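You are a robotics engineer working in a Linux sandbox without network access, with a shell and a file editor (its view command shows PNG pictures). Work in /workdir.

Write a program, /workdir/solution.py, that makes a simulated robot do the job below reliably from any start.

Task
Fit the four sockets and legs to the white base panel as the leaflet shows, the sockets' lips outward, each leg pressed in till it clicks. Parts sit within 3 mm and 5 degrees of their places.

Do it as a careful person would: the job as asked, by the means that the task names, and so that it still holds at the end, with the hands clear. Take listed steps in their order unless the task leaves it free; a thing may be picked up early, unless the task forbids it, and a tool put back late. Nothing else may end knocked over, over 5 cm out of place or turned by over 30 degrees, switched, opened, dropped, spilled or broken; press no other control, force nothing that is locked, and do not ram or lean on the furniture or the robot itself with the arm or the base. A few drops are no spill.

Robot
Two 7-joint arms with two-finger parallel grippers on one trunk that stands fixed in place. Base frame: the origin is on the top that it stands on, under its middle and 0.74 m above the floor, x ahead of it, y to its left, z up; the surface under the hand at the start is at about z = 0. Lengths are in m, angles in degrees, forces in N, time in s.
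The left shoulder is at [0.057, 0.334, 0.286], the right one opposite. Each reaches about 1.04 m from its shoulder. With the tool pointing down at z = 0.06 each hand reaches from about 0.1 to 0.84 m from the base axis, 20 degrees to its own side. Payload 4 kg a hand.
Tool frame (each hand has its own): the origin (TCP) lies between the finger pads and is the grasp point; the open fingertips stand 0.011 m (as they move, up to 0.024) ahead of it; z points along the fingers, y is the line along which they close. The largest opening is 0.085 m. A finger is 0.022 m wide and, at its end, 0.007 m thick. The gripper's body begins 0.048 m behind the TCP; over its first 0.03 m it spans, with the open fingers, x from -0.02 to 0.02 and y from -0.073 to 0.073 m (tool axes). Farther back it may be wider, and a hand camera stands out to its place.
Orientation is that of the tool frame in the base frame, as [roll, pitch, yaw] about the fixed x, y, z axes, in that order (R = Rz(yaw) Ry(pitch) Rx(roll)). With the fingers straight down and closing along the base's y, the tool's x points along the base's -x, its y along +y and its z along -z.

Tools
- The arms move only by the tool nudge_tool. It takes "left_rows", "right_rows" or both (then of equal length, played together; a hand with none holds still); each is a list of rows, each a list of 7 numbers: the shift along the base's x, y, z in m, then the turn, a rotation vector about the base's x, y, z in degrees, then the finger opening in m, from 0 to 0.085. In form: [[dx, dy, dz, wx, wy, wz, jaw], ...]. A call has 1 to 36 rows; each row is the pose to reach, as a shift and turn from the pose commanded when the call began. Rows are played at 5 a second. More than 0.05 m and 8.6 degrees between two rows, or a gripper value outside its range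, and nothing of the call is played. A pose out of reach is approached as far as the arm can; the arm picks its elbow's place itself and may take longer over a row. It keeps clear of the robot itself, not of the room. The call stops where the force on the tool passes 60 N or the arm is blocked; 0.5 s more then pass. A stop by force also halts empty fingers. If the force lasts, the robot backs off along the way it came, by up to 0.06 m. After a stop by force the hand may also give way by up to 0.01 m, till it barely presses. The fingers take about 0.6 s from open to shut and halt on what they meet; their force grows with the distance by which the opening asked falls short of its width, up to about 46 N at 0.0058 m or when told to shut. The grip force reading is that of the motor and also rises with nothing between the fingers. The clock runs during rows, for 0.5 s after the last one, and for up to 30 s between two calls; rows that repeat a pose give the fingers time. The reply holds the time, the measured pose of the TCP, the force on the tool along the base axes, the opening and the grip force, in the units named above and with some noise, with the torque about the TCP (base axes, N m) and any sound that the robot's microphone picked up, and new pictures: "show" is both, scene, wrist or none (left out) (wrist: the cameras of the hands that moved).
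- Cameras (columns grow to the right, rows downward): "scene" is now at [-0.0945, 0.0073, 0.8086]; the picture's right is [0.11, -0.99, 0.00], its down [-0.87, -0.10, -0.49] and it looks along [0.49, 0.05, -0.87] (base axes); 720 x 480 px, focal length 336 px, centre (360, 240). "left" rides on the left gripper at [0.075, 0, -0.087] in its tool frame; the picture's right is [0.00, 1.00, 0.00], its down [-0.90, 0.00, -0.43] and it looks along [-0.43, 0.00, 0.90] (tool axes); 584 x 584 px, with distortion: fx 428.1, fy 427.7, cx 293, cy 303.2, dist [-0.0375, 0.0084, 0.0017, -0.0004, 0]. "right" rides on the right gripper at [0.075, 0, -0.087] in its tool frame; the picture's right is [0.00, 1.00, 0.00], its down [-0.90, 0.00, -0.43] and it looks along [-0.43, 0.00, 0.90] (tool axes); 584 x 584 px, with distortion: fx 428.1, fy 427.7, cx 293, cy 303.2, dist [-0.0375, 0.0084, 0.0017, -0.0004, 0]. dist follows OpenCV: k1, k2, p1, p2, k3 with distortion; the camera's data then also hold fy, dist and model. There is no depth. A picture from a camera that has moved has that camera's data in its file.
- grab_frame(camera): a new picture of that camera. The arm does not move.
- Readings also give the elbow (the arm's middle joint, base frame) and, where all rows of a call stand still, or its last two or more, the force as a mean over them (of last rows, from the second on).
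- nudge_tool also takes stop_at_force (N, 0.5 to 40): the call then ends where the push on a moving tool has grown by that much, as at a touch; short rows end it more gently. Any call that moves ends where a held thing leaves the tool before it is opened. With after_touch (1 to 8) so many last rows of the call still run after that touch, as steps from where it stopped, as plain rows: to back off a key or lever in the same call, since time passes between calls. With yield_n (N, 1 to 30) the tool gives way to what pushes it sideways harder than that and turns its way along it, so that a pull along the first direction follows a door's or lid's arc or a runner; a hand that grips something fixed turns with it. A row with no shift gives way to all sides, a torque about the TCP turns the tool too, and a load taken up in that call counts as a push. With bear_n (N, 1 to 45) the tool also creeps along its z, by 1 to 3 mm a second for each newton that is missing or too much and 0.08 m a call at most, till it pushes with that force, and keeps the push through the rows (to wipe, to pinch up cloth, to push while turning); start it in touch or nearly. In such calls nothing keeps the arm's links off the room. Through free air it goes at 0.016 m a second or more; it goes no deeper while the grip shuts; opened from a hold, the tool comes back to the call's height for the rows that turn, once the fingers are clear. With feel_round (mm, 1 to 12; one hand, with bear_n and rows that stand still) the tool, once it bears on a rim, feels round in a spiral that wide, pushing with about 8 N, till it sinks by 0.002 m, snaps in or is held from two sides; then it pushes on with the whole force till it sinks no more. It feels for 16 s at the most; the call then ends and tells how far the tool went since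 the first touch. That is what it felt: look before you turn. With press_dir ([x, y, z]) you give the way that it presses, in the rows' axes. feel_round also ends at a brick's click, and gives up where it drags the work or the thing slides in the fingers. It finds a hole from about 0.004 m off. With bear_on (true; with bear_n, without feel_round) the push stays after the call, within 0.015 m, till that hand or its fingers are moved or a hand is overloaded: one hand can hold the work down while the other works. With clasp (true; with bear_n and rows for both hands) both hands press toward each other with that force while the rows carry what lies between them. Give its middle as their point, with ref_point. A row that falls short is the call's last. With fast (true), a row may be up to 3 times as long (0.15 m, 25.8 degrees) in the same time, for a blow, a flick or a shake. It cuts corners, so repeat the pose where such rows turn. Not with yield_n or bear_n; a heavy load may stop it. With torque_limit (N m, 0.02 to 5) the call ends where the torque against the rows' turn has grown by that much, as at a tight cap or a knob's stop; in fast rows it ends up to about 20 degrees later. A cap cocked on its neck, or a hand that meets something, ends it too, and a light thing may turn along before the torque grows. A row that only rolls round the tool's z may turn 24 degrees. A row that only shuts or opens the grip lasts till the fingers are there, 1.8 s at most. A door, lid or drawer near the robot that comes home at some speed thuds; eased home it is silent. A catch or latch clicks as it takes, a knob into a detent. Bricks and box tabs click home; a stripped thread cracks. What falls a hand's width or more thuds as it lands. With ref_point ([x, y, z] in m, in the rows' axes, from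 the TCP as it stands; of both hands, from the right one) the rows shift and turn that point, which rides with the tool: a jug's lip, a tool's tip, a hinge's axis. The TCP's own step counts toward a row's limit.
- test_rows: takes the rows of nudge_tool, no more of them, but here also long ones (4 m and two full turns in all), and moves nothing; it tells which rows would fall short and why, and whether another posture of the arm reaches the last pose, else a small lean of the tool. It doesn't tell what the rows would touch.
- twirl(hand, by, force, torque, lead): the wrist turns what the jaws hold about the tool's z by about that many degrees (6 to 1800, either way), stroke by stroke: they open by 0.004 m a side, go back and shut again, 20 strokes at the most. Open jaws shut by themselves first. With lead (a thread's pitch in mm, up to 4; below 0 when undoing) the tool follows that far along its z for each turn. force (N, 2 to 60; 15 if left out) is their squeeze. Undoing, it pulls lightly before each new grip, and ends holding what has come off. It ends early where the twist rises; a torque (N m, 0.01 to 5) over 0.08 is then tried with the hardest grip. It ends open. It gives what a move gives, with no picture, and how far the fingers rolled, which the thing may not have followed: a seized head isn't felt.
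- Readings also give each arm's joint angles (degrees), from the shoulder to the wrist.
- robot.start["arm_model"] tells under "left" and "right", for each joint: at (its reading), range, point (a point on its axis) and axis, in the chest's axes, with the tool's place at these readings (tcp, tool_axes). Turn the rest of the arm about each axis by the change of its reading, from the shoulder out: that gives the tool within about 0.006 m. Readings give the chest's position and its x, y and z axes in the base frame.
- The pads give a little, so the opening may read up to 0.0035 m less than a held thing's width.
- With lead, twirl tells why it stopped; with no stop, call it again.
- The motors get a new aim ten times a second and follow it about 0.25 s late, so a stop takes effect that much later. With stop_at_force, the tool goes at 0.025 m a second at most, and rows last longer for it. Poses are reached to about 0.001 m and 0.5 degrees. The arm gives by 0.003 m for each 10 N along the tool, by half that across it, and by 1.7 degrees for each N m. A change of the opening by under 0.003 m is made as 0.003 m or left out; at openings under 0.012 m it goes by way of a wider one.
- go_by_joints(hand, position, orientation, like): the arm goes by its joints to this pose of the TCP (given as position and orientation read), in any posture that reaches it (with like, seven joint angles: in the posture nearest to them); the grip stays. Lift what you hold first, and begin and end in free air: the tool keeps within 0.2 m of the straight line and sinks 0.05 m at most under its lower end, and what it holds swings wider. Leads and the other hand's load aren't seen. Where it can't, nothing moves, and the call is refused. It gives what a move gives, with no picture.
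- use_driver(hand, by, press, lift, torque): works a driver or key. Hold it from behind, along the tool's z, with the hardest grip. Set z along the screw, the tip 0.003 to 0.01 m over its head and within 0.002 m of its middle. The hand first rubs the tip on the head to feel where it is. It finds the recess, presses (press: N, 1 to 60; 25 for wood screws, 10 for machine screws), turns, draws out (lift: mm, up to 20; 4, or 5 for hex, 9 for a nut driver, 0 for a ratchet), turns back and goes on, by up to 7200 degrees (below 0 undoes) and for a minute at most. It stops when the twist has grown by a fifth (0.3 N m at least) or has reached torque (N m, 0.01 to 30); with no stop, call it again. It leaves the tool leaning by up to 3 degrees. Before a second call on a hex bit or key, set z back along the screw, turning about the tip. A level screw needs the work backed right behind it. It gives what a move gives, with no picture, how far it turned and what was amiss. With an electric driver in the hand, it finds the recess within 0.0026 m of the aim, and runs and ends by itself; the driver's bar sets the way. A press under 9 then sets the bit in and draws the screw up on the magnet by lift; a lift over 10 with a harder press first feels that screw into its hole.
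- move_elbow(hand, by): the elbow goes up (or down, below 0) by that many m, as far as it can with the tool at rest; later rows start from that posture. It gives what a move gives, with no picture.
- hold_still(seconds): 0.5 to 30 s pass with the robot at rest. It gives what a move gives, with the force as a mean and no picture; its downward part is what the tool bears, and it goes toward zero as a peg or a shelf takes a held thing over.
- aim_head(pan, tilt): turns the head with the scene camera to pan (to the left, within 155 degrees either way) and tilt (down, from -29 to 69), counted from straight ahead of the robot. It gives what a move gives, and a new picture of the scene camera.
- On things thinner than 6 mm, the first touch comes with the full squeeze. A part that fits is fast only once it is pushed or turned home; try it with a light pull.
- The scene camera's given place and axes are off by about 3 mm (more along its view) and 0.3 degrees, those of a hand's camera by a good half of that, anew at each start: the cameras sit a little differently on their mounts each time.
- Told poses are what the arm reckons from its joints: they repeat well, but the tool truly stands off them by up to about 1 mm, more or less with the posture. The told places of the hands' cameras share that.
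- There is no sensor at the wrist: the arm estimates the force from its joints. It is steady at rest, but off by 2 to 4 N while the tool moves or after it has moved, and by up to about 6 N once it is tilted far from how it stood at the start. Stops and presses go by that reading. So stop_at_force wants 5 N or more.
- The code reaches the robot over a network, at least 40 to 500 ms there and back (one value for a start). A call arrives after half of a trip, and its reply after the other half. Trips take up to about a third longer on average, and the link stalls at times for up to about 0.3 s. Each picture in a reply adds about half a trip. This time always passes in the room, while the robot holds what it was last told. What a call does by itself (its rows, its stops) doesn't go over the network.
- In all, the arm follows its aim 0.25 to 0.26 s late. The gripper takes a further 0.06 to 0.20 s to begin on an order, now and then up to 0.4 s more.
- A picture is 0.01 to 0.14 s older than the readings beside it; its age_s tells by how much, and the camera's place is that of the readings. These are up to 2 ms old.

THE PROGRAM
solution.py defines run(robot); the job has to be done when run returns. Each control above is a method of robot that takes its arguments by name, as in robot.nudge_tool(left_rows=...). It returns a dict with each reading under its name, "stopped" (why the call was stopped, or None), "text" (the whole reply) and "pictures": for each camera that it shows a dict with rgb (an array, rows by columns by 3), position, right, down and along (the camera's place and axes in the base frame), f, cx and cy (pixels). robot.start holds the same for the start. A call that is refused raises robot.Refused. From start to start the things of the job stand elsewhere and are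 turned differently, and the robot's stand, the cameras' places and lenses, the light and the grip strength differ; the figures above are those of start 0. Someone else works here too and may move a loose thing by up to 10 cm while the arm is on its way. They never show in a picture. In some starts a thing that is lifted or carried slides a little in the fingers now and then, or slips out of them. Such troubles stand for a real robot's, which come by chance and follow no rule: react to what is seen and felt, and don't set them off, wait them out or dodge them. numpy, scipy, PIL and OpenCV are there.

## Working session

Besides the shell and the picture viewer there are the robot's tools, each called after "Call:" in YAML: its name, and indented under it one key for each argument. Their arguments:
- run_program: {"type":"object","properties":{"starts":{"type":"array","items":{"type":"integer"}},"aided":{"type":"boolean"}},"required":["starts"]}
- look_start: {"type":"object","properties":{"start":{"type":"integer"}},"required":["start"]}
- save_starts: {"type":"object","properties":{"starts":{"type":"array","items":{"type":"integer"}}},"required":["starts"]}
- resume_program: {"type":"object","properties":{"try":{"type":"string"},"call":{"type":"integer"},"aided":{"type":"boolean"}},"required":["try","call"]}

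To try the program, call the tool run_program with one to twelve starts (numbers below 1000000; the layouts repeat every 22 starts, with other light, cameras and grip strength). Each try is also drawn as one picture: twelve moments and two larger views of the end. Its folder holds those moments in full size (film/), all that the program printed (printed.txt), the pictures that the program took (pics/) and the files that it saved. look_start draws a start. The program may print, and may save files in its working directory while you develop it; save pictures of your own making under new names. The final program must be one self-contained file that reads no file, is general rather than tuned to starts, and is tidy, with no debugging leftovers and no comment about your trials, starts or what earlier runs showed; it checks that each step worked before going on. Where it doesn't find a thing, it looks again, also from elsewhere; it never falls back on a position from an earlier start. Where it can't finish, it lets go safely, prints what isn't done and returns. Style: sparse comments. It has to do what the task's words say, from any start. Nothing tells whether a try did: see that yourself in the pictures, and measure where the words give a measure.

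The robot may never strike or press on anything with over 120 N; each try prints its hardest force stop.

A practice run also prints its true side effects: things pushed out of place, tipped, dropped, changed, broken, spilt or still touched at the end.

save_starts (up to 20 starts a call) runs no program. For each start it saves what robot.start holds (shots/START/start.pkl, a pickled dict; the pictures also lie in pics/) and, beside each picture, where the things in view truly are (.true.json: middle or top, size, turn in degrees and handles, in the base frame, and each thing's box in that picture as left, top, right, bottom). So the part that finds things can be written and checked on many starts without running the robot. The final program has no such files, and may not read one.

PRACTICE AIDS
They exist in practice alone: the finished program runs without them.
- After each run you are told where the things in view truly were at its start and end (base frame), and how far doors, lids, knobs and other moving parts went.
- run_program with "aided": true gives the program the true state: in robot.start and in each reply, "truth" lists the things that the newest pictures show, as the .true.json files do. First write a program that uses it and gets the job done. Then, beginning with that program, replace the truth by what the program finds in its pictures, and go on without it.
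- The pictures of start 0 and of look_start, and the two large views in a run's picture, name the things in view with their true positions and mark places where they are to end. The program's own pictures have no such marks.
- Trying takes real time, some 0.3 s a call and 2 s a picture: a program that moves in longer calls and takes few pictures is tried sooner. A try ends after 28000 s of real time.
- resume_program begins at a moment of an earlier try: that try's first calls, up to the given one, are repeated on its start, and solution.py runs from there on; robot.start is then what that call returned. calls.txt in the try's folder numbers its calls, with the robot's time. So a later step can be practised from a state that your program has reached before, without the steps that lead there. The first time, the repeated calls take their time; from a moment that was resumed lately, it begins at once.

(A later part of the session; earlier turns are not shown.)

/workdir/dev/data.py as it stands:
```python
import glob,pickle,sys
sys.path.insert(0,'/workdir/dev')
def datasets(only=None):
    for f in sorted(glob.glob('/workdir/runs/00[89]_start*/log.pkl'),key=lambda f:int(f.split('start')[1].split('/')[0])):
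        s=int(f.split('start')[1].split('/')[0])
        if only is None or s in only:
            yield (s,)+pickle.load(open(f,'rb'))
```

```bash
cd /workdir && cat src/c_view.py src/d_find.py
```

```text
# ---------------------------------------------------------------- pictures and model fitting

def ramp(value, low, high):
    return np.clip((value - low) / (high - low), 0, 1).astype(np.float32)


def sample(image, at, border=cv2.BORDER_REPLICATE):
    at = np.asarray(at, np.float32)
    if at.size == 0:
        return np.zeros(at.shape[:2] + image.shape[2:], np.float32)
    return cv2.remap(image, at[..., 0], at[..., 1], cv2.INTER_LINEAR, borderMode=border)


class View:
    """One picture with its camera. The parts are grey, the panel white, table and boards brown."""

    def __init__(self, picture, hidden=()):
        axes = np.array([picture["right"], picture["down"], picture["along"]], float).T
        self.T = self.told = pose(Rotation.from_matrix(axes).as_matrix(), picture["position"])
        self.f = np.array([picture["f"], picture.get("fy", picture["f"])], float)
        self.centre = np.array([picture["cx"], picture["cy"]], float)
        self.dist = np.array(picture.get("dist", np.zeros(5)), float)
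        self.rgb = cv2.GaussianBlur(np.asarray(picture["rgb"], np.float32), (0, 0), 0.8)
        self.light = self.rgb.mean(2)
        smooth = cv2.GaussianBlur(self.rgb, (0, 0), 0.8)
        self.blueness = np.log((smooth[..., 2] + 3) / (smooth[..., 0] + 3))
        self.slopes = np.dstack([cv2.Sobel(c, cv2.CV_32F, dx, 1 - dx) / 8 for dx in (1, 0)
                                 for c in (self.light, smooth[..., 2] - smooth[..., 0])])
        self.clear = np.zeros(self.light.shape, np.float32)
        self.clear[4:-6, 4:-4] = 1
        self.clear *= 1 - self.cover(hidden, 3)
        self.brown = self.grey = self.white = None

    def sort_colours(self, brown, panel=None):
        """Sets the masks. On the panel only what is darker than its surroundings counts as grey."""
        self.brown, self.grey = brown, ramp(self.blueness - brown + 0.14 * ramp(self.light, 60, 30), 0.13, 0.27)
        self.white = self.grey * ramp(self.light, 95, 165)
        if panel is not None:
            on_panel = self.cover(hulls(PANEL, panel), 3) > 0
            if on_panel.any():
                size = int(0.1 * self.f[0] / max(self.T[2, 3], 0.15) / 4) | 1
                backdrop = np.where(on_panel, self.light, np.percentile(self.light[on_panel], 80))[::4, ::4]
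                backdrop = cv2.morphologyEx(backdrop.astype(np.float32), cv2.MORPH_CLOSE, np.ones((size, size)))
                self.grey *= 1 - on_panel * ramp(self.light / cv2.resize(backdrop + 1, on_panel.shape[::-1]), 0.6, 0.85)

    def project(self, points):
        local = (np.asarray(points) - self.T[:3, 3]) @ self.T[:3, :3]
        x, y = (np.clip(local[..., i] / np.maximum(local[..., 2], 1e-3), -4, 4) for i in (0, 1))
        k1, k2, p1, p2, k3 = self.dist
        r = np.minimum(x * x + y * y, 2)
        gain = 1 + r * (k1 + r * (k2 + r * k3))
        return self.centre + self.f * np.stack([x * gain + 2 * p1 * x * y + p2 * (r + 2 * x * x),
                                                y * gain + 2 * p2 * x * y + p1 * (r + 2 * y * y)], -1)

    def cover(self, hulls, margin=0):
        """The mask of the pixels that these convex bodies cover."""
        mask = np.zeros(self.light.shape, np.uint8)
        for points in hulls:
            cv2.fillConvexPoly(mask, cv2.convexHull(np.round(self.project(points)).astype(np.int32)), 1)
        return cv2.dilate(mask, np.ones((2 * margin + 1,) * 2, np.uint8))

    def behind(self, things):
        """This view without the pixels that the things cover."""
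        view = copy.copy(self)
        view.clear = self.clear * (1 - self.cover([h for thing in things for h in hulls(*thing)], 3))
        return view

    def shows(self, pixels):
        return sample(self.clear, pixels.reshape(-1, 1, 2), cv2.BORDER_CONSTANT).reshape(pixels.shape[:-1]) > 0.5

    def edges(self, shape, T):
        """The shape's edges that this view can show: points, pixels, normals, outline flags, scale."""
        points, across, outline = shape.edges(apply(inverse(T), self.T[:3, 3]))
        points, across = apply(T, points), across @ T[:3, :3].T
        along = unit(np.cross(across, points - self.T[:3, 3]))
        pixels, ahead, aside = self.project(np.array([points, points + along * 1e-4, points + across * 1e-4]))
        normals = unit(ahead - pixels)[:, ::-1] * [1, -1]
        scale = ((aside - pixels) * normals).sum(1) / 1e-4
        normals *= np.sign(scale)[:, None]
        keep = self.shows(pixels) & (np.abs(scale) > 1)
        return points[keep], across[keep], pixels[keep], normals[keep], outline[keep], np.abs(scale[keep])


def nearest_edges(view, pixels, normals, outline, reach, bright):
    """Offset in pixels along each normal to the likeliest edge, and that edge's weight."""
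    steps = np.arange(-np.ceil(reach) - 1, np.ceil(reach) + 1.1, 0.5)
    at = pixels[:, None] + normals[:, None] * steps[:, None]
    slopes = sample(view.slopes, at)
    nx, ny = normals[:, :1, None], normals[:, 1:, None]
    rise = slopes[..., :2] * nx + slopes[..., 2:] * ny
    across = np.linalg.norm(rise, axis=2)
    aslant = np.linalg.norm(slopes[..., :2] * ny - slopes[..., 2:] * nx, axis=2)
    level = sample(view.light, at).mean(1, keepdims=True) + 25
    before, here, after = across[:, :-2], across[:, 1:-1], across[:, 2:]
    strength = np.maximum(here - 1.5 * aslant[:, 1:-1] - 0.35, 0) / level
    weight = np.where((here >= before) & (here > after), strength / (strength + 0.015), 0)
    inner, outer = at[:, 1:-1] - 2.5 * normals[:, None], at[:, 1:-1] + 2.5 * normals[:, None]
    if bright:
        falling = rise[:, 1:-1, 0] * np.where(outline, -1, 1)[:, None]
        solid = np.where(outline[:, None, None], inner, outer)
        weight *= ramp(falling / level, 0.01, 0.05) * ramp(sample(view.light, solid), 60, 110)
    else:
        weight *= 0.1 + 0.9 * ramp(sample(view.grey, inner), 0.1, 0.6)
        weight *= 1 - 0.5 * outline[:, None] * sample(view.grey, outer)
    best = (weight * np.exp(-(steps[1:-1] / reach) ** 2)).argmax(1)
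    i = np.arange(len(pixels)), best
    fine = 0.25 * (before[i] - after[i]) / np.minimum(before[i] - 2 * here[i] + after[i], -1e-6)
    return steps[1:-1][best] + np.clip(fine, -0.25, 0.25), weight[i]


def pulls(view, shape, T, reach):
    """Edge points, their directions, how far the picture pulls each of them, and with what weight."""
    points, across, pixels, normals, outline, scale = view.edges(shape, T)
    if len(points) == 0:
        return points, across, scale, scale
    span = max(reach * MM * np.median(scale), 1.5)
    offset, weight = nearest_edges(view, pixels, normals, outline, span, shape is PANEL)
    return points, across, offset / scale, weight * (scale / (1 + 0.5 * span)) ** 2 / (1 + (2 * offset / span) ** 2)


def fit(shape, T, views, reaches, leeway=(0.02, 0.02, 0.02, 0.5, 0.5, 0.5)):
    """Draws the pose onto the edges in the views; the reaches, in mm, narrow from step to step."""
    first, stiffness = T, np.diag(1 / np.square(leeway))
    for reach in reaches:
        H, g = stiffness.copy(), stiffness @ difference(first, T)
        for view in views:
            points, across, pull, weight = pulls(view, shape, T, reach)
            J = np.c_[across, np.cross(points - T[:3, 3], across)]
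            H += J.T @ (J * weight[:, None])
            g += J.T @ (weight * pull)
        T = nudged(T, np.linalg.solve(H, g))
    return T


def calibrate(views, panel):
    """How a hand's camera sits on its mount, and the panel, from views of it at several wrist turns."""
    leeway = np.r_[0.02, 0.02, 0.001, 0.002, 0.002, 0.2, [0.002] * 3, [0.004] * 3, [0.0003] * 3 * len(views)]
    x = np.zeros(len(leeway))
    for reach in (6, 4, 3, 2, 1.5, 1, 1):
        H, g, T = np.diag(leeway ** -2), -x / leeway ** 2, nudged(panel, x[:6])
        for i, view in enumerate(views):
            own = slice(12 + 3 * i, 15 + 3 * i)
            view.T = shifted(view.told @ nudged(np.eye(4), x[6:12]), x[own])
            points, across, pull, weight = pulls(view, PANEL, T, reach)
            J = np.zeros((len(points), len(x)))
            J[:, :6] = np.c_[across, np.cross(points - T[:3, 3], across)]
            J[:, 6:12] = -np.c_[across @ view.T[:3, :3], np.cross(points - view.T[:3, 3], across) @ view.T[:3, :3]]
            J[:, own] = -across
            H += J.T @ (J * weight[:, None])
            g += J.T @ (weight * pull)
        x += np.linalg.solve(H, g)
    mount = nudged(np.eye(4), x[6:12])
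    for view in views:
        view.T = view.told @ mount
    return mount, nudged(panel, x[:6])


def support(shape, T, views):
    """How well the edges in the views bear the pose out, from 0 to 1; few edges prove little."""
    total, count = 0.0, 1.0
    for view in views:
        points, across, pixels, normals, outline, scale = view.edges(shape, T)
        if len(points):
            near = 0.8 + 0.3 * MM * scale
            offset, weight = nearest_edges(view, pixels, normals, outline, 2 * near.max(), shape is PANEL)
            total, count = total + (weight * np.exp(-(offset / near) ** 2)).sum(), count + len(points) + 40
    return total / count
# ---------------------------------------------------------------- finding things

LYING = (0.02, 0.02, 1e-5, 1e-5, 1e-5, 0.2)
CONVINCING = {SOCKET: 0.3, LEG: 0.2, PANEL: 0.25}


class Patterns:
    """A shape's edges and silhouette from all sides, for a coarse search."""
    CELL, HALF, BINS, SLIDE = 3 * MM, 21, 8, 8

    def __init__(self, shape, directions):
        self.shape, self.turns = shape, []
        grid = np.mgrid[-self.HALF:self.HALF + 1:2, -self.HALF:self.HALF + 1:2].reshape(2, -1).T * self.CELL
        rows = []
        for direction in directions:
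            R, eye = swing(direction, -Z), shape.middle + 0.45 * direction
            points, across, _ = shape.edges(eye)
            local = (points - eye) @ R.T
            flat = (local[:, :2] * 0.45 / local[:, 2:])[::2]
            slant = np.arctan2(*(across[::2] @ R.T)[:, 1::-1].T)
            rays = shape.middle + np.c_[grid, np.zeros(len(grid))] @ R
            inside = np.any([np.less(*p.span(eye, rays)) for p in shape.prisms], 0)
            around = (cv2.dilate(inside.reshape(self.HALF + 1, -1).astype(np.uint8), np.ones((3, 3))).ravel() > 0) & ~inside
            weights = np.r_[np.full(len(flat), 1 / len(flat)), np.full(inside.sum(), 0.7 / inside.sum()),
                            np.full(around.sum(), -0.5 / around.sum())]
            for spin in np.arange(0, 360, 12):
                S = turn(Z, spin)
                cells = np.round(np.r_[flat, grid[inside], grid[around]] @ S[:2, :2].T / self.CELL).astype(int)
                cells = np.clip(cells + self.HALF, 0, 2 * self.HALF)
                layer = np.full(len(cells), self.BINS)
                layer[:len(flat)] = np.round((slant + np.radians(spin)) / np.pi * self.BINS) % self.BINS
                rows.append((np.ravel_multi_index((layer, cells[:, 1], cells[:, 0]), self.window()), weights))
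                self.turns.append(S @ R)
        columns, weights = (np.concatenate(part) for part in zip(*rows))
        self.matrix = sparse.csr_matrix((weights.astype(np.float32), columns,
                                         np.cumsum([0] + [len(r[0]) for r in rows])),
                                        shape=(len(rows), np.prod(self.window())))

    def window(self):
        return self.BINS + 1, 2 * self.HALF + 1, 2 * self.HALF + 1

    def guesses(self, view, point, count):
        """The likeliest poses of the shape near the point."""
        frame = swing(Z, unit(point - view.T[:3, 3]))
        size = 2 * (self.HALF + self.SLIDE) + 1
        v, u = (np.mgrid[:3 * size, :3 * size] - (3 * size - 1) / 2) * self.CELL / 3
        at = view.project(point + u[..., None] * frame[:, 0] + v[..., None] * frame[:, 1])
        clear = sample(view.clear, at, cv2.BORDER_CONSTANT)
        grey = sample(view.grey, at) * clear + 0.4 * (1 - clear)
        layers = cv2.GaussianBlur(np.dstack([np.log(sample(view.light, at) + 20), 0.4 * grey]), (0, 0), 0.8)
        gx, gy = (cv2.Sobel(layers, cv2.CV_32F, dx, 1 - dx) / 8 for dx in (1, 0))
        near_grey = cv2.dilate(grey, np.ones((3, 3))) * clear
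        maps = []
        for a in np.arange(self.BINS) * np.pi / self.BINS:
            c, s = float(np.cos(a)), float(np.sin(a))
            edge = np.maximum(np.abs(gx * c + gy * s) - 1.2 * np.abs(gy * c - gx * s) - 0.004, 0).sum(2)
            edge = cv2.dilate(edge / (edge + 0.025) * near_grey, np.ones((3, 3)))
            maps.append(cv2.GaussianBlur(edge, (0, 0), 1.2))
        maps = np.array(maps + [grey], np.float32)[:, 1::3, 1::3]
        slides = np.lib.stride_tricks.sliding_window_view(maps, (2 * self.SLIDE + 1,) * 2, (1, 2))
        scores = self.matrix @ slides.reshape(self.matrix.shape[1], -1)
        found = []
        for i in np.argsort(-scores.max(1))[:40 * count]:
            dv, du = (np.array(divmod(scores[i].argmax(), 2 * self.SLIDE + 1)) - self.SLIDE) * self.CELL
            R = frame @ self.turns[i]
            T = pose(R, point + du * frame[:, 0] + dv * frame[:, 1] - R @ self.shape.middle)
            if len(found) < count and all(unlike(self.shape, T, other)[1] > 25 for other in found):
                found.append(T)
        return found


def unlike(shape, A, B):
    """Distance and angle between two poses of a part; a leg's spin doesn't count."""
    distance = np.linalg.norm(apply(A, shape.middle) - apply(B, shape.middle))
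    return distance, angle(A[:3, 2], B[:3, 2]) if shape is LEG else apart(A, B)[1]


def all_patterns():
    k = np.arange(160) + 0.5
    z, around = 1 - k / 80, k * np.pi * (3 - np.sqrt(5))
    sphere = np.c_[np.sqrt(1 - z * z) * np.cos(around), np.sqrt(1 - z * z) * np.sin(around), z]
    return [Patterns(SOCKET, sphere), Patterns(LEG, [turn(Y, a) @ Z for a in range(5, 180, 10)])]


def mosaic(views, layer, grid):
    """Each view's layer on the grid of points; NaN where the view doesn't show it."""
    found = []
    for view in views:
        at = view.project(grid)
        found.append(np.where(sample(view.clear, at, cv2.BORDER_CONSTANT) > 0.5, sample(layer(view), at), np.nan))
    return np.array(found)


def level_grid(x0, x1, y0, y1, z, cell):
    x, y = np.mgrid[x0:x1:cell, y0:y1:cell]
    return np.dstack([x, y, np.full(x.shape, z)])


def table_blueness(views, side):
    grid = level_grid(0.3, 0.66, *sorted((0.24 * side, 0.56 * side)), 0, 4 * MM)
    return np.nanmedian(mosaic(views, lambda v: v.blueness, grid))


def find_panel(views):
    cell = 5 * MM
    grid = level_grid(0.1, 0.9, -0.45, 0.45, PANEL_TOP, cell)
    white = mosaic(views, lambda v: 0.5 * (v.white + v.grey), grid)
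    seen = np.isfinite(white).sum(0)
    white = (np.nansum(white - 0.5, 0) / np.maximum(seen, 1)).astype(np.float32)
    offsets = level_grid(-0.25, 0.251, -0.27, 0.271, 0, cell)
    best = -np.inf, None
    for yaw in range(-40, 41, 2):
        beyond = (np.abs(offsets @ turn(Z, yaw))[..., :2] - PANEL.corners[:, :2].max(0)).max(2)
        kernel = (beyond < 0) * (1.0 + (beyond > -0.02)) - 2.0 * ((beyond > 0) & (beyond < 0.02))
        scores = cv2.filter2D(white, -1, kernel.astype(np.float32), borderType=cv2.BORDER_CONSTANT)
        if scores.max() > best[0]:
            best = scores.max(), pose(turn(Z, yaw), grid[np.unravel_index(scores.argmax(), scores.shape)])
    return fit(PANEL, best[1], views, (12, 8, 5, 3, 2), LYING)


def find_leaflet(view, panel):
    """The stand's pose, from the pale area that its sheet and its base cover in the scene picture."""
    pale = (ramp(view.blueness - view.brown, 0.05, 0.2) - 0.5) * (1 - view.cover(hulls(PANEL, panel)))
    corners = LEAFLET.corners

    def place(x):
        return pose(turn(Z, x[2] * 250) @ UPRIGHT, (x[0], x[1], 0))

    def misfit(x):
        T = place(x)
        return -(pale * view.cover([apply(T, corners[[0, 1, 4, 5]]), apply(T, corners[[1, 2, 5, 6]])])).sum()

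    x = np.array([panel[0, 3] - 0.3, panel[1, 3], 0])
    for step in (0.016, 0.016, 0.016, 0.008, 0.008, 0.004, 0.004):
        x = min((x + step * np.array(d) - step for d in np.ndindex(3, 3, 3)), key=misfit)
    return place(x)


def boards_under(legs):
    """Legs that lie side by side in their cradles tell where their board is."""
    cradled = [T for T in legs if abs(T[2, 3] - 0.041) < 0.006 and abs(T[2, 2]) < 0.1]
    return [pose(turn(Z, heading(-A[:3, 2] - B[:3, 2])), (A[:3, 3] + B[:3, 3] + 0.1225 * (A[:3, 2] + B[:3, 2])) * [0.5, 0.5, 0])
            for i, A in enumerate(cradled) for B in cradled[:i] if abs(apart(A, B)[0] - 0.09) < 0.01]


def rate(shape, T, views):
    """Edge support, lessened where the silhouette doesn't stand out or the part couldn't lie so."""
    inside, around = np.zeros(2), np.zeros(2)
    for view in views:
        body = view.cover(hulls(shape, T))
        for total, mask in ((inside, body), (around, cv2.dilate(body, np.ones((13, 13), np.uint8)) - body)):
            where = (mask > 0) & (view.clear > 0)
            total += view.grey[where].sum(), where.sum() + 1
    filled, lowest = inside[0] / inside[1], apply(T, shape.corners)[:, 2].min()
    return (support(shape, T, views) * ramp(filled, 0.3, 0.8) * ramp(filled - around[0] / around[1], 0.1, 0.4)
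            * ramp(lowest, -0.012, -0.005) * ramp(-lowest, -0.07, -0.05))


def identify(patterns, views, point):
    """The best-rated part near the point: (rating, shape, pose)."""
    probe = point + np.c_[circle(0.04, n=8), np.zeros(8)]
    views = sorted((v for v in views if v.shows(v.project(probe)).sum() > 4),
                   key=lambda v: -v.shows(v.project(probe)).sum() + np.linalg.norm(v.T[:3, 3] - point))[:3]
    tried = []
    for lead in views[:2]:
        for kind in patterns:
            for T in kind.guesses(lead, point, 4 if kind.shape is SOCKET else 2):
                T = fit(kind.shape, T, [lead], (5, 4), (0.006,) * 3 + (0.3,) * 3)
                T = fit(kind.shape, T, views, (7, 5, 3, 2))
                tried.append((rate(kind.shape, T, views), kind.shape, T))
    if not tried:
        return 0, None, None
    _, shape, T = max(tried, key=lambda t: t[0])
    T = fit(shape, T, views, (3, 2, 1.5, 1))
    return rate(shape, T, views), shape, T


def find_parts(patterns, views, bounds, known=()):
    """Sockets and legs within the bounds, other than the known ones, as (shape, pose)."""
    cell = 4 * MM
    grid = level_grid(bounds[0] - 0.08, bounds[1] + 0.08, bounds[2] - 0.08, bounds[3] + 0.08, 0.03, cell)
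    untried = np.zeros(grid.shape[:2])
    untried[20:-20, 20:-20] = 1
    found = []
    for _ in range(24):
        bodies = [h for shape, T in list(known) + found for h in hulls(shape, T)]
        grey = mosaic(views, lambda v: v.grey * (1 - v.cover(bodies, 2)), grid)
        seen = np.isfinite(grey).sum(0)
        grey = np.where(seen > 0, 0.5 * np.nansum(grey, 0) / np.maximum(seen, 1)
                        + 0.5 * np.nan_to_num(grey, nan=1).min(0), 0).astype(np.float32)
        grey -= cv2.morphologyEx(grey, cv2.MORPH_OPEN, np.ones((21, 21)))
        blobs = (cv2.GaussianBlur(grey, (0, 0), 4) - 0.5 * cv2.GaussianBlur(grey, (0, 0), 12)) * untried
        if blobs.max() < 0.25:
            break
        point = grid[np.unravel_index(blobs.argmax(), blobs.shape)]
        rating, shape, T = identify(patterns, views, point)
        dbg('seed', point[:2], 'blob %.2f rating %.2f' % (blobs.max(), rating), NAMES.get(shape), quiet=True)  #DBG
        untried *= np.linalg.norm(grid - point, axis=2) > 0.025
        if shape and rating > CONVINCING[shape] and all(np.linalg.norm(apply(T, shape.middle) - apply(U, other.middle)) > 0.025
                                 for other, U in list(known) + found):
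            found.append((shape, T))
    return found
```

```bash
cd /workdir && cat src/e_arm.py src/f_hand.py
```

```text
# ---------------------------------------------------------------- arms

OPEN = 0.085
FLIP = np.diag([1.0, -1.0, -1.0])
CAMERA_AT = np.array([0.075, 0, -0.087])


def tip(gap):
    """How far the fingertips stand ahead of the TCP."""
    return np.sqrt(0.05715 ** 2 - (gap / 2 - 0.005) ** 2) - 0.0327


def fingers(gap):
    """Boxes around the pads and the links behind them, in the tool frame."""
    half, end = gap / 2, tip(gap)
    return [np.array([(x, side * y, z) for x in (-wide, wide) for y, z in section])
            for side in (-1, 1)
            for wide, section in ((0.011, [(half, end), (half + 0.007, end), (half, end - 0.038),
                                           (half + 0.017, end - 0.034)]),
                                  (0.019, [(half + 0.004, end - 0.036), (half + 0.029, end - 0.044),
                                           (0.012, -0.07), (max(half + 0.03, 0.055), -0.07)]))]


def downward(twist):
    """Fingers straight down, with the camera's side toward the heading twist."""
    return turn(Z, twist) @ FLIP


def viewpoint(target, twist, slant, distance):
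    """Tool pose whose camera sees the target, clear of the fingers, from slant degrees off vertical."""
    R = turn(Z, twist) @ turn(Y, slant - 15) @ FLIP
    return pose(R, target - R @ (CAMERA_AT + distance * (turn(Y, -15) @ Z)))


def stretch(A, B, long_way=False):
    """Poses from A to B, one for each row, that lean and twist evenly and start and stop gently."""
    leans = [swing(-Z, T[:3, 2]) for T in (A, B)]
    t0, t1 = (heading(S.T @ T[:3, 0]) for S, T in zip(leans, (A, B)))
    twist = (t1 - t0 + 180) % 360 - 180
    if long_way:
        twist -= 360 * np.sign(twist)
    s0, s1 = (rotvec(S) for S in leans)
    shift = B[:3, 3] - A[:3, 3]
    size = max(np.linalg.norm(shift) / 0.04, (abs(twist) + np.degrees(np.linalg.norm(s1 - s0))) / 8)
    n = int(np.ceil(size + 1.3))
    speed = np.minimum(np.minimum(np.arange(n), np.arange(n)[::-1]) + 0.35, 1)
    return [pose(from_rotvec(s0 + (s1 - s0) * k) @ downward(t0 + twist * k), A[:3, 3] + shift * k)
            for k in np.cumsum(speed) / speed.sum()]


class Chain:
    """An arm's kinematics; it predicts the postures that nudge_tool takes."""

    def __init__(self, start, name):
        model, axes = start["arm_model"][name], np.array(start["chest axes"], float)
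        self.zero = np.radians(model["at"])
        self.low, self.high = np.radians(model["range"]).T
        self.points = np.array(model["point"]) @ axes + start["chest position"]
        self.axes = unit(np.array(model["axis"]) @ axes)
        self.tool = pose(Rotation.from_matrix((np.array(model["tool_axes"]) @ axes).T).as_matrix(),
                         model["tcp"] @ axes + start["chest position"])
        self.cross = np.array([np.cross(np.eye(3), a) for a in self.axes])

    def forward(self, q):
        d = (q - self.zero)[:, None, None]
        turns = np.eye(3) + np.sin(d) * self.cross + (1 - np.cos(d)) * (self.cross @ self.cross)
        R, t, points, axes = np.eye(3), np.zeros(3), np.empty((7, 3)), np.empty((7, 3))
        for i in range(7):
            points[i], axes[i] = R @ self.points[i] + t, R @ self.axes[i]
            R = R @ turns[i]
            t = points[i] - R @ self.points[i]
        return pose(R, t) @ self.tool, points, axes

    def forearm(self, q):
        """Points under the forearm, from the elbow to the wrist."""
        points = self.forward(q)[1]
        line = np.linspace(points[3], points[5], 8)
        return (line[:, None] + np.r_[np.c_[circle(0.05, n=6), np.full(6, -0.03)], [-0.055 * Z]]).reshape(-1, 3)

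    def slack(self, q):
        return np.degrees(np.minimum(q - self.low, self.high - q).min())

    def strain(self, postures):
        """A cost that grows as the joints near their limits toward the end of a path."""
        return max(1 - min(self.slack(q) for q in postures[len(postures) // 2:]) / 25, 0) * 4

    def follow(self, q, poses):
        """The joint angles along the poses, or None where a joint runs out of travel."""
        postures, least = [], min(4.0, self.slack(q) - 2)
        for goal in poses:
            for _ in range(8):
                T, points, axes = self.forward(q)
                error = np.r_[goal[:3, 3] - T[:3, 3], cv2.Rodrigues(goal[:3, :3] @ T[:3, :3].T)[0][:, 0]]
                J = np.r_[np.cross(axes, T[:3, 3] - points).T, axes.T]
                step = J.T @ np.linalg.solve(J @ J.T + 1e-4 * np.eye(6), error)
                q = q + step * min(1, 0.3 / max(np.abs(step).max(), 1e-9))
                if np.abs(error).max() < 0.004:
                    break
            else:
                return None
            if self.slack(q) < least:
                return None
            postures.append(q)
        return postures


def cloud(bodies, spacing=0.008):
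    """Points on the edges and faces of convex bodies."""
    k = np.linspace(0, 1, 13)[:, None, None, None]
    points = np.vstack([(b[:, None] * k + b * (1 - k)).reshape(-1, 3) for b in bodies])
    return np.vstack(list(bodies) + [points[np.unique(np.round(points / spacing), axis=0, return_index=True)[1]]])


def box(x0, x1, half_width, z0, z1):
    return np.array([(x, y, z) for x in (x0, x1) for y in (-half_width, half_width) for z in (z0, z1)])


# The gripper's body, the two camera housings and the wrist, in the tool frame.
HAND = np.vstack([cloud([box(-0.02, 0.02, 0.073, -0.078, -0.048), box(0.03, 0.102, 0.018, -0.12, -0.076),
                         box(-0.062, -0.03, 0.025, -0.112, -0.073), box(0, 0.087, 0.048, -0.178, -0.133)], 0.014)]
                 + [np.c_[circle(0.047, n=16), np.full(16, z)] for z in np.arange(-0.36, -0.06, 0.02)])


class Terrain:
    """The height of what stands on the table."""
    CELL, REACHES = 3 * MM, (0, 1, 2, 4, 6, 9)

    def __init__(self, things):
        grid = level_grid(0, 0.96, -0.75, 0.75, 0, self.CELL)
        height = np.zeros(grid.shape[:2], np.float32)
        for shape, T in things:
            for prism in shape.prisms:
                corners = apply(T, prism.corners)
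                (i0, i1), (j0, j1) = self.cells(np.array([corners.min(0), corners.max(0)]))
                patch = np.s_[i0:i1 + 1, j0:j1 + 1]
                near, far = prism.span(apply(inverse(T), corners.mean(0) * [1, 1, 0] + 20 * Z),
                                       apply(inverse(T), grid[patch].reshape(-1, 3)))
                top = np.where(near < far, 20 * (1 - near), 0).reshape(height[patch].shape)
                height[patch] = np.maximum(height[patch], top)
        self.heights = [cv2.dilate(height, cv2.getStructuringElement(cv2.MORPH_ELLIPSE, (2 * r + 1,) * 2))
                        for r in self.REACHES]

    def cells(self, points):
        return np.clip(np.round((points[:, :2] + [0, 0.75]) / self.CELL).astype(int), 0, (319, 499)).T

    def clearance(self, points):
        """About how near the points come to anything; below 0 they are inside it."""
        points = points[points[:, 2] < 0.31]
        if len(points) == 0:
            return 0.03
        i, j = self.cells(points)
        return min(max((points[:, 2] - height[i, j]).min(), r * self.CELL if r else -1)
                   for r, height in zip(self.REACHES, self.heights))


class Trouble(Exception):
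    """A step didn't work."""


class Arm:
    def __init__(self, robot, name, side):
        self.robot, self.name, self.side = robot, name, side
        self.chain = Chain(robot.start, name)
        self.mount, self.brown, self.panel, self.held = np.eye(4), None, None, None
        self.jaw, self.offsets = OPEN, []
        self.read(robot.start)
        self.aim, self.strained = self.pose, False

    def read(self, reply):
        """Takes in a reply. Poses are reckoned as the camera's place is."""
        self.reply = reply
        R = Rotation.from_euler("xyz", reply[self.name + "_orientation"], degrees=True).as_matrix()
        position = np.array(reply[self.name + "_position"])
        picture = reply.get("pictures", {}).get(self.name)
        if picture is not None:
            self.offsets.append(picture["position"] - R @ CAMERA_AT - position)
        self.pose = pose(R, position + (np.mean(self.offsets, 0) if picture is None else self.offsets[-1]))
        self.joints = np.radians(reply[self.name + "_joint angles"])
        self.gap = reply[self.name + "_finger_gap"]
        self.force = np.array(reply[self.name + "_ft_force"])

    def play(self, poses, jaw=None, look=False, **options):
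        """Plays the poses as rows. Tells whether a touch that was asked for ended them."""
        self.jaw = self.jaw if jaw is None else float(np.clip(jaw, 0, OPEN))
        poses = list(poses)
        while poses:
            steps = [difference(T, self.aim) for T in poses[:36]]
            n = next((i for i, d in enumerate(steps) if np.linalg.norm(d[3:]) > 2.4), len(steps))
            rows = [[*d[:3].tolist(), *np.degrees(d[3:]).tolist(), self.jaw] for d in steps[:n]]
            self.aim, poses = poses[n - 1], poses[n:]
            show = {"show": "wrist"} if look and not poses else {}
            self.read(self.robot.nudge_tool(**{self.name + "_rows": rows}, **show, **options))
            stopped, (shift, tilt) = self.reply["stopped"], apart(self.pose, self.aim)
            dbg('  %s t%.1f n%d' % (self.name[0], self.reply['clock'], n), self.pose[:3, 3], 'off', difference(self.pose, self.aim) * np.r_[[1e3] * 3, [57.3] * 3], 'F', self.force, 'gap', self.gap, options or '', (stopped or '')[:90], [l for l in self.reply['text'].splitlines() if not l.startswith(('left_', 'right_', 'clock', 'chest', 'head', 'left joints', 'right joints', 'stopped'))] or '', 'q', np.degrees(self.joints).round().astype(int).tolist())  #DBG
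            loose = stopped or self.strained or shift > 2 * MM or tilt > 1
            self.aim = nudged(self.aim, difference(self.pose, self.aim) * (1 if loose else 0.3))
            fell_short = not options and not self.strained and (shift > 0.015 or tilt > 6)
            self.strained = bool(options or stopped)
            if self.held and self.gap < self.held.width - 0.005:
                self.held = None
                raise Trouble("the part left the fingers")
            if stopped and options:
                return True
            if stopped or fell_short:
                raise Trouble("the %s arm stopped: %s" % (self.name, stopped or "out of reach"))
        return False

    def move(self, goal, **options):
        return self.play(stretch(self.aim, goal) + [goal], **options)

    def grip(self, jaw):
        self.play([self.aim] * 4, jaw)

    def creep(self, goal, step, force):
        """Goes straight to the goal in short steps, till a touch."""
        path = difference(goal, self.aim)
        n = int(np.linalg.norm(path[:3]) / step) + 1
        return self.play([nudged(self.aim, path * (i + 1) / n) for i in range(n)], stop_at_force=force)

    def view(self):
        if self.name not in self.reply.get("pictures", {}):
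            self.play([self.aim], look=True)
        view = View(self.reply["pictures"][self.name], [apply(self.pose, b) for b in fingers(self.gap)])
        view.T = view.told @ self.mount
        if self.brown is not None:
            view.sort_colours(self.brown, self.panel)
        KEEP.append((self.name, len(LOG), {k: v for k, v in self.reply.items() if k != 'truth'}, self.mount, self.brown, self.panel, self.held and (NAMES[self.held.shape], self.held.grip)))  #DBG
        dbg('  view #%d' % (len(KEEP) - 1))  #DBG
        return view

    def body(self, gap, held=None):
        """Points on the hand and what it holds, in the tool frame."""
        points = [HAND, cloud(fingers(gap), 0.005)]
        return np.vstack(points + ([apply(held.grip, held.shape.corners)] if held else []))

    def route(self, joints, A, B, terrain, body):
        """Poses from A to B that the joints allow and that keep the body clear, and the postures along them."""
        need = min(0.017, *(terrain.clearance(apply(T, body)) - 0.002 for T in (A, B)))
        top = max(A[2, 3], B[2, 3])
        if apart(A, B)[0] > 0.15:
            top = max(top, *(T[2, 3] + 0.085 - apply(T, body)[:, 2].min() for T in (A, B)))
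        found = []
        for long_way in (False, True):
            for rise in (0, 0.04, 0.09, 0.16):
                stops = [A] + [shifted(T, Z * (top + rise - T[2, 3])) for T in (A, B)] + [B]
                if rise == 0 and top == max(A[2, 3], B[2, 3]) and apart(A, B)[0] < 0.15:
                    poses = stretch(A, B, long_way)
                else:
                    poses = sum((stretch(stops[i], stops[i + 1], long_way and i == 1) for i in range(3)
                                 if i == 1 or apart(stops[i], stops[i + 1])[0] > 0.002), [])[:-1] + [B]
                if all(terrain.clearance(apply(T, body)) >= need for T in poses):
                    postures = self.chain.follow(joints, poses)
                    if postures and all(terrain.clearance(self.chain.forearm(q)) > 0.01 for q in postures[::3]):
                        found.append((poses, postures))
                    break
            if found and self.chain.strain(found[0][1]) < 0.3:
                break
        return min(found, key=lambda f: self.chain.strain(f[1]) + len(f[0]) / 100, default=(None, None))
```

```bash
cd /workdir && cat src/g_job.py; cat dev/lib.py dev/build.sh dev/log.sh; ls dev runs
```

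```text
# ---------------------------------------------------------------- the job

WIDTH = {SOCKET: 0.041, LEG: 0.0528}
LEG_HOME = pose(FLIP, Z * (TUBE_TOP + COLLAR_END))
SEAT_NAMES = ("near left", "far left", "near right", "far right")


class Part:
    def __init__(self, shape, T, seat=None):
        self.shape, self.T, self.seat, self.width = shape, T, seat, WIDTH[shape]
        self.grip, self.home = None, False

    def middle(self):
        return apply(self.T, self.shape.middle)


def socket_grasps(T):
    """Tool poses that take a socket by its tube, each with a cost."""
    for spin in range(-180, 180, 15):
        for lean in (0, -15, 15, -30, 30):
            R = turn(Z, spin) @ turn(Y, lean) @ FLIP
            end = 0.012 + 0.008 * abs(np.sin(np.radians(lean)))
            G = T @ pose(R, end * Z - R @ Z * tip(WIDTH[SOCKET]))
            yield abs(spin) / 180 + abs(lean) / 20 + max(angle(G[:3, 2], -Z) - 20, 0) / 15, G


def leg_grasps(T):
    """Tool poses that take a leg by the rim of its foot, each with a cost."""
    axis = T[:3, 2]
    down = unit(np.cross(axis, np.cross(axis, Z + 0.01 * X)))
    for roll in (0, -15, 15, -30, 30):
        for slant in (60, 70, 77, 84, 90):
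            z = np.cos(np.radians(slant)) * axis + np.sin(np.radians(slant)) * turn(axis, roll) @ down
            x = unit((axis @ z) * z - axis)
            yield abs(roll) / 15 + abs(slant - 69) / 12, pose(np.c_[x, np.cross(z, x), z], apply(T, 0.004 * Z))


def backed(T, distance):
    return shifted(T, -distance * T[:3, 2])


def crowding(clearance, wanted):
    return max(1 - clearance / wanted, 0) * 3


class Job:
    def __init__(self, robot):
        self.arms = [Arm(robot, "left", 1), Arm(robot, "right", -1)]
        self.patterns, self.parts, self.boards = all_patterns(), [], []
        scene = View(robot.start["pictures"]["scene"])
        scene.sort_colours(np.mean([table_blueness([scene], side) for side in (1, -1)]))
        self.panel = find_panel([scene])
        self.leaflet = find_leaflet(scene, self.panel)
        self.middle = self.panel[0, 3]

    def terrain(self, without=None):
        return Terrain([(PANEL, self.panel), (LEAFLET, self.leaflet)] + [(BOARD, T) for T in self.boards]
                       + [(p.shape, p.T) for p in self.parts if p is not without])

    def things(self, without=None):
        return [(p.shape, p.T) for p in self.parts if p is not without]

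    def parked(self, arm):
        return pose(downward(0), (self.middle - 0.04, 0.47 * arm.side, 0.32))

    def go(self, arm, goal, **options):
        body, terrain = arm.body(arm.gap, arm.held), self.terrain()
        poses, _ = arm.route(arm.joints, arm.aim, goal, terrain, body)
        if poses is None:
            raise Trouble("the %s arm has no way there" % arm.name)
        arm.play(poses + [goal], **options)

    def look(self, arm, target, twist, slant, distance):
        self.go(arm, viewpoint(np.array(target), twist, slant, distance), look=True)
        return arm.view()

    def use(self, arm):
        """Gets the other arm out of the way."""
        for other in self.arms:
            if other is not arm and apart(other.aim, self.parked(other))[0] > 0.02:
                self.go(other, self.parked(other))

    def overview(self, arm):
        s = arm.side
        return [self.look(arm, (self.middle + 0.01, y * s, 0), twist * s, slant, 0.5)
                for y, twist, slant in ((0.2, -90, 15), (0.3, 0, 0), (0.38, 90, 15))]

    def set_up(self):
        for arm in self.arms[::-1]:
            self.use(arm)
            end = apply(self.panel, (0, 0.15 * arm.side, 0))
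            views = [self.look(arm, end, -90 * arm.side, 15, 0.27)] + self.overview(arm)
            views.append(self.look(arm, end, 90 * arm.side, 15, 0.27))
            arm.brown = table_blueness(views[1:4], arm.side)
            for view in views:
                view.sort_colours(arm.brown)
            arm.mount, arm.panel = calibrate(views, fit(PANEL, self.panel, views, (15, 10, 6, 4), LYING))
            self.panel = arm.panel
            dbg('mount', mm(arm.mount), 'panel', mm(arm.panel), 'support', np.array([support(PANEL, arm.panel, [v]) for v in views]))  #DBG
            for view in views:
                view.sort_colours(arm.brown, arm.panel)
            self.take_stock(arm, views[1:4])
        self.boards = boards_under([p.T for p in self.parts if p.shape is LEG])

    def take_stock(self, arm, views):
        views = [v.behind([(LEAFLET, self.leaflet)]) for v in views]
        self.parts = [p for p in self.parts if p.seat is not None or p.middle()[1] * arm.side < 0]
        bounds = (self.middle - 0.24, self.middle + 0.24, *sorted((-0.02 * arm.side, 0.6 * arm.side)))
        for shape, T in find_parts(self.patterns, views, bounds, self.things()):
            self.parts.append(Part(shape, T))
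            dbg('found', NAMES[shape], mm(T))  #DBG

    def survey(self, arm):
        self.use(arm)
        self.take_stock(arm, self.overview(arm))

    def track_panel(self, arm, view):
        held = [(arm.held.shape, arm.pose @ arm.held.grip)] if arm.held else []
        view = view.behind(self.things() + held)
        T = fit(PANEL, arm.panel, [view], (6, 4, 2.5, 1.5, 1, 0.7), (0.02, 0.02, 0.0003, 1e-5, 1e-5, 0.2))
        rating = support(PANEL, T, [view])
        dbg('panel moved', mm(inverse(arm.panel) @ T), 'support %.2f' % rating)  #DBG
        if rating < CONVINCING[PANEL]:
            raise Trouble("the panel isn't where it was")
        self.panel = arm.panel = T

    def places(self, arm, shape, grip, seat):
        """Tool poses that put a part, gripped so, in its place, each with a cost."""
        if shape is SOCKET:
            return [(0, arm.panel @ SEATS[seat] @ inverse(grip))]
        tools = [arm.panel @ SEATS[seat] @ LEG_HOME @ pose(turn(Z, a)) @ inverse(grip) for a in range(0, 360, 12)]
        return sorted(((angle(T[:3, 2] * [1, 1, 0], [0.15, -arm.side, 0]) / 60, T) for T in tools), key=lambda c: c[0])[:14]

    def plan_place(self, arm, joints, start, part, seat, terrain):
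        """The best way to put the held part in place from the start: (cost, tool pose)."""
        empty, body = arm.body(part.width + 0.02), arm.body(part.width, part)
        options, best = [], (np.inf, None)
        for cost, T in self.places(arm, part.shape, part.grip, seat):
            clearance = terrain.clearance(apply(T, empty))
            if clearance > 0.003:
                options.append((cost + crowding(clearance, 0.012), T))
        for cost, T in sorted(options, key=lambda c: c[0])[:8]:
            if cost > best[0] - 0.3:
                break
            above = shifted(T, Z * 0.06)
            _, there = arm.route(joints, start, above, terrain, body)
            down = there and arm.chain.follow(there[-1], stretch(above, shifted(T, -Z * 0.01)))
            if down:
                best = min(best, (cost + arm.chain.strain(there[-1:] + down), T), key=lambda c: c[0])
        return best

    def plan_grasp(self, arm, part, seat):
        """Sets the part's grip to the best one for taking it up and putting it in place."""
        everything, others = self.terrain(), self.terrain(part)
        hand, open_hand, options, best = arm.body(part.width + 0.022), arm.body(OPEN), [], (np.inf, None)
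        for cost, G in (socket_grasps if part.shape is SOCKET else leg_grasps)(part.T):
            clearance = min(others.clearance(apply(backed(G, d), hand)) for d in (0, 0.015, 0.04))
            if clearance > -0.002:
                options.append((cost + crowding(clearance, 0.008), G))
        for cost, G in sorted(options, key=lambda c: c[0])[:40]:
            if cost > best[0] - 0.5:
                break
            hover, lifted = backed(G, 0.09), shifted(G, Z * 0.06)
            _, there = arm.route(arm.joints, arm.aim, hover, everything, open_hand)
            postures = there and arm.chain.follow(there[-1], stretch(hover, G) + stretch(G, lifted))
            if postures:
                part.grip = inverse(G) @ part.T
                cost += arm.chain.strain(postures) + self.plan_place(arm, postures[-1], lifted, part, seat, others)[0]
                best = min(best, (cost, part.grip), key=lambda c: c[0])
        part.grip = best[1]
        if part.grip is None:
            raise Trouble("no grasp of the %s fits" % NAMES[part.shape])
        dbg('grasp cost %.2f' % best[0], 'grip', mm(part.grip), 'tilt %.0f' % angle((part.T @ inverse(part.grip))[:3, 2], -Z))  #DBG

    def check_lying(self, arm, part):
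        """Refines the part's pose from the picture at hand."""
        view = arm.view()
        T = fit(part.shape, part.T, [view], (5, 3, 2, 1.5, 1), (0.003,) * 3 + (0.05,) * 3)
        rating = support(part.shape, T, [view])
        dbg('lying', NAMES[part.shape], 'moved', difference(T, part.T) * np.r_[[1e3] * 3, [57.3] * 3], 'rating %.2f' % rating)  #DBG
        if rating < 0.6 * CONVINCING[part.shape]:
            raise Trouble("the %s isn't where it was" % NAMES[part.shape])
        part.T = T

    def check_held(self, arm):
        """Finds how the part sits in the fingers now."""
        part, view = arm.held, arm.view()
        tried = []
        for pivot in (0, -8, 8):
            T = fit(part.shape, arm.pose @ pose(turn(Y, pivot)) @ part.grip, [view], (4, 3, 2, 1.2, 0.8, 0.6))
            tried.append((support(part.shape, T, [view]), T))
        rating, T = max(tried, key=lambda t: t[0])
        dbg('held', NAMES[part.shape], 'slid', difference(inverse(arm.pose) @ T, part.grip) * np.r_[[1e3] * 3, [57.3] * 3], 'ratings', np.array([t[0] for t in tried]))  #DBG
        if rating < 0.15:
            raise Trouble("can't make out the %s in the fingers" % NAMES[part.shape])
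        part.grip = inverse(arm.pose) @ T
        return view

    def pick(self, arm, part, seat):
        self.plan_grasp(arm, part, seat)
        self.go(arm, backed(part.T @ inverse(part.grip), 0.09), jaw=OPEN, look=True)
        self.check_lying(arm, part)
        arm.move(backed(part.T @ inverse(part.grip), 0.04), jaw=part.width + 0.022, look=True)
        self.check_lying(arm, part)
        if arm.creep(part.T @ inverse(part.grip), 0.005, 10):
            arm.move(backed(arm.aim, 0.05))
            raise Trouble("the fingers met something on their way to the %s" % NAMES[part.shape])
        arm.grip(part.width - 0.009)
        if abs(arm.gap - part.width) > 0.0025:
            raise Trouble("the fingers didn't get the %s" % NAMES[part.shape])
        arm.held = part
        self.parts.remove(part)
        arm.move(shifted(arm.aim, Z * 0.06), look=True)
        self.check_held(arm)

    def bring(self, arm, seat):
        """Carries the held part to just above its place; returns the pose that the part is to take."""
        part = arm.held
        _, tool = self.plan_place(arm, arm.joints, arm.aim, part, seat, self.terrain())
        if tool is None:
            raise Trouble("can't bring the %s to its place as it is held" % NAMES[part.shape])
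        place = inverse(arm.panel) @ tool @ part.grip
        aside = unit(tool[:3, 0] * [1, 1, 0]) * -0.06
        self.go(arm, shifted(tool, aside + Z * (0.05 if part.shape is SOCKET else 0.065)), look=True)
        self.track_panel(arm, self.check_held(arm))
        return arm.panel @ place

    def release(self, arm, T, seat):
        part, arm.held = arm.held, None
        arm.grip(part.width + 0.02)
        part.T, part.seat = T, seat
        self.parts.append(part)

    def fit_socket(self, arm, part, seat):
        self.pick(arm, part, seat)
        place = self.bring(arm, seat)
        self.go(arm, shifted(place, Z * (PEG_LENGTH + 0.005)) @ inverse(part.grip), look=True)
        self.check_held(arm)
        arm.move(shifted(place, Z * (PEG_LENGTH + 0.003)) @ inverse(part.grip))
        arm.creep(shifted(place, -Z * 0.004) @ inverse(part.grip), 0.0015, 12)
        height = (arm.pose @ part.grip)[2, 3] - place[2, 3]
        dbg('socket height %.1f' % (height * 1000))  #DBG
        if height > 0.003:
            raise Trouble("the socket's pegs didn't go in")
        self.release(arm, place, seat)
        arm.move(backed(arm.aim, 0.08), jaw=OPEN, look=True)
        self.check_lying(arm, part)
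        self.track_panel(arm, arm.view())
        dbg('seated', mm(inverse(arm.panel @ SEATS[seat]) @ part.T), quiet=False)  #DBG
        part.home = True

    def fit_leg(self, arm, part, seat):
        self.pick(arm, part, seat)
        place = self.bring(arm, seat)
        depth = LEG_LENGTH - COLLAR_END
        self.go(arm, shifted(place, Z * (depth + 0.012)) @ inverse(part.grip), look=True)
        self.check_held(arm)
        arm.move(shifted(place, Z * (depth + 0.004)) @ inverse(part.grip))
        arm.creep(shifted(place, -Z * 0.002) @ inverse(part.grip), 0.0015, 10)
        height = (arm.pose @ part.grip)[2, 3] - place[2, 3]
        dbg('leg height %.1f' % (height * 1000), quiet=False)  #DBG
        if height > 0.015:
            raise Trouble("the leg didn't go in")
        arm.creep(shifted(arm.aim, -Z * (height + 0.008)), 0.001, 35)
        dbg('leg height %.1f' % (((arm.pose @ part.grip)[2, 3] - place[2, 3]) * 1000), arm.force, quiet=False)  #DBG
        self.release(arm, place, seat)
        arm.move(backed(arm.aim, 0.05), jaw=OPEN, look=True)
        arm.view()  #DBG
        part.home = True

    def next_step(self):
        """The part, seat and arm for the next step: all the sockets first, then the legs."""
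        for shape in (SOCKET, LEG):
            free = [i for i in range(4) if not any(p.shape is shape and p.seat == i for p in self.parts)]
            loose = [p for p in self.parts if p.shape is shape and p.seat is None]
            if free:
                if not loose:
                    return None
                distance = lambda pair: np.linalg.norm(pair[0].middle() - (self.panel @ SEATS[pair[1]])[:3, 3])
                part, seat = min(((p, i) for p in loose for i in free), key=distance)
                return self.arms[int(part.middle()[1] < 0)], part, seat
        return None

    def work(self):
        self.set_up()
        for _ in range(8):
            step = self.next_step()
            if step is None:
                break
            arm, part, seat = step
            dbg('== step', arm.name, NAMES[part.shape], part.middle(), seat)  #DBG
            self.use(arm)
            (self.fit_socket if part.shape is SOCKET else self.fit_leg)(arm, part, seat)
        for arm in self.arms:
            self.go(arm, self.parked(arm))


def run(robot):
    try:
        Job(robot).work()
    except Trouble as trouble:
        print("Not done:", trouble)
    finally:  #DBG
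        dump()  #DBG
import sys,glob,pickle,time; sys.path.insert(0,'/workdir/dev')
for _f in sorted(glob.glob('/workdir/src/*.py')): exec(compile(open(_f).read(),_f,'exec'))
from util import *
from data import *
np.set_printoptions(precision=3,suppress=True,linewidth=200)
def toolpose(r,h): return pose(Rotation.from_euler('xyz', r[h + '_orientation'], degrees=True).as_matrix(), r[h + '_position'])
def mkview(r,h): return View(r['pictures'][h],[apply(toolpose(r,h),b) for b in fingers(r[h+'_finger_gap'])])
def overlay(v,items,s=1,c=None,h=None):
    im=gam(v.rgb.clip(0,255))
    o=np.zeros(2)
    if c is not None: im=crop(im,c,h,s); o=np.array(c)-h
    elif s!=1: im=cv2.resize(im,None,fx=s,fy=s); o=np.array([.5/s-.5]*2)
    im=np.ascontiguousarray(im)
    for shape,T in items:
        P,A,uv,n,ol,sc=v.edges(shape,T)
        for q,k in zip((uv-o)*s,ol): cv2.circle(im,tuple(int(x*8) for x in q),6,(255,0,0) if k else (255,255,0),-1,cv2.LINE_AA,3)
    return im
def kept(run): return pickle.load(open(f'/workdir/runs/{run}/keep.pkl','rb'))
def keptview(k):
    h,_,r,mount,brown,panel,held=k[:7]
    v=View(r['pictures'][h]); v.tool=pose(toolpose(r,h)[:3,:3],v.told[:3,3]-toolpose(r,h)[:3,:3]@CAMERA_AT)
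    v.clear*=1-v.cover([apply(v.tool,b) for b in fingers(r[h+'_finger_gap'])],3)
    v.T=v.told@mount
    if brown is not None: v.sort_colours(brown,panel)
    v.panel=panel; v.held=held and ({'socket':SOCKET,'leg':LEG}[held[0]],v.tool@held[1])
    return v
def rv(p,w): return pose(from_rotvec(np.radians(w)),np.array(p)*MM)
#!/bin/sh
# build.sh [final]: concatenates src into solution.py; "final" drops the #DBG lines
cd /workdir
if [ "$1" = final ]; then cat src/*.py | grep -v '#DBG' > solution.py; else cat src/*.py > solution.py; fi
python3 -m py_compile solution.py && wc -l solution.py
#!/bin/sh
# log.sh RUN [from-pattern]: compact debug log
sed -e 's/the force on the tool changed by as much as was asked.*/TOUCH/' -e 's/  */ /g' -e 's/\[ /[/g' /workdir/runs/$1/dbg.txt | grep -v '^ view' | cut -c1-${2:-220}
dev:
base.py
build.sh
collect_tail.py
data.py
geo.py
kin.py
lib.py
log.sh
t_find.py
util.py

runs:
004_start0
005_start0
006_start0
007_start0
008_start0
008_start7
009_start10
009_start13
009_start14
009_start15
009_start16
009_start19
009_start2
009_start21
009_start3
009_start6
009_start8
009_start9
010_start0
011_start0
012_start0
013_start0
```

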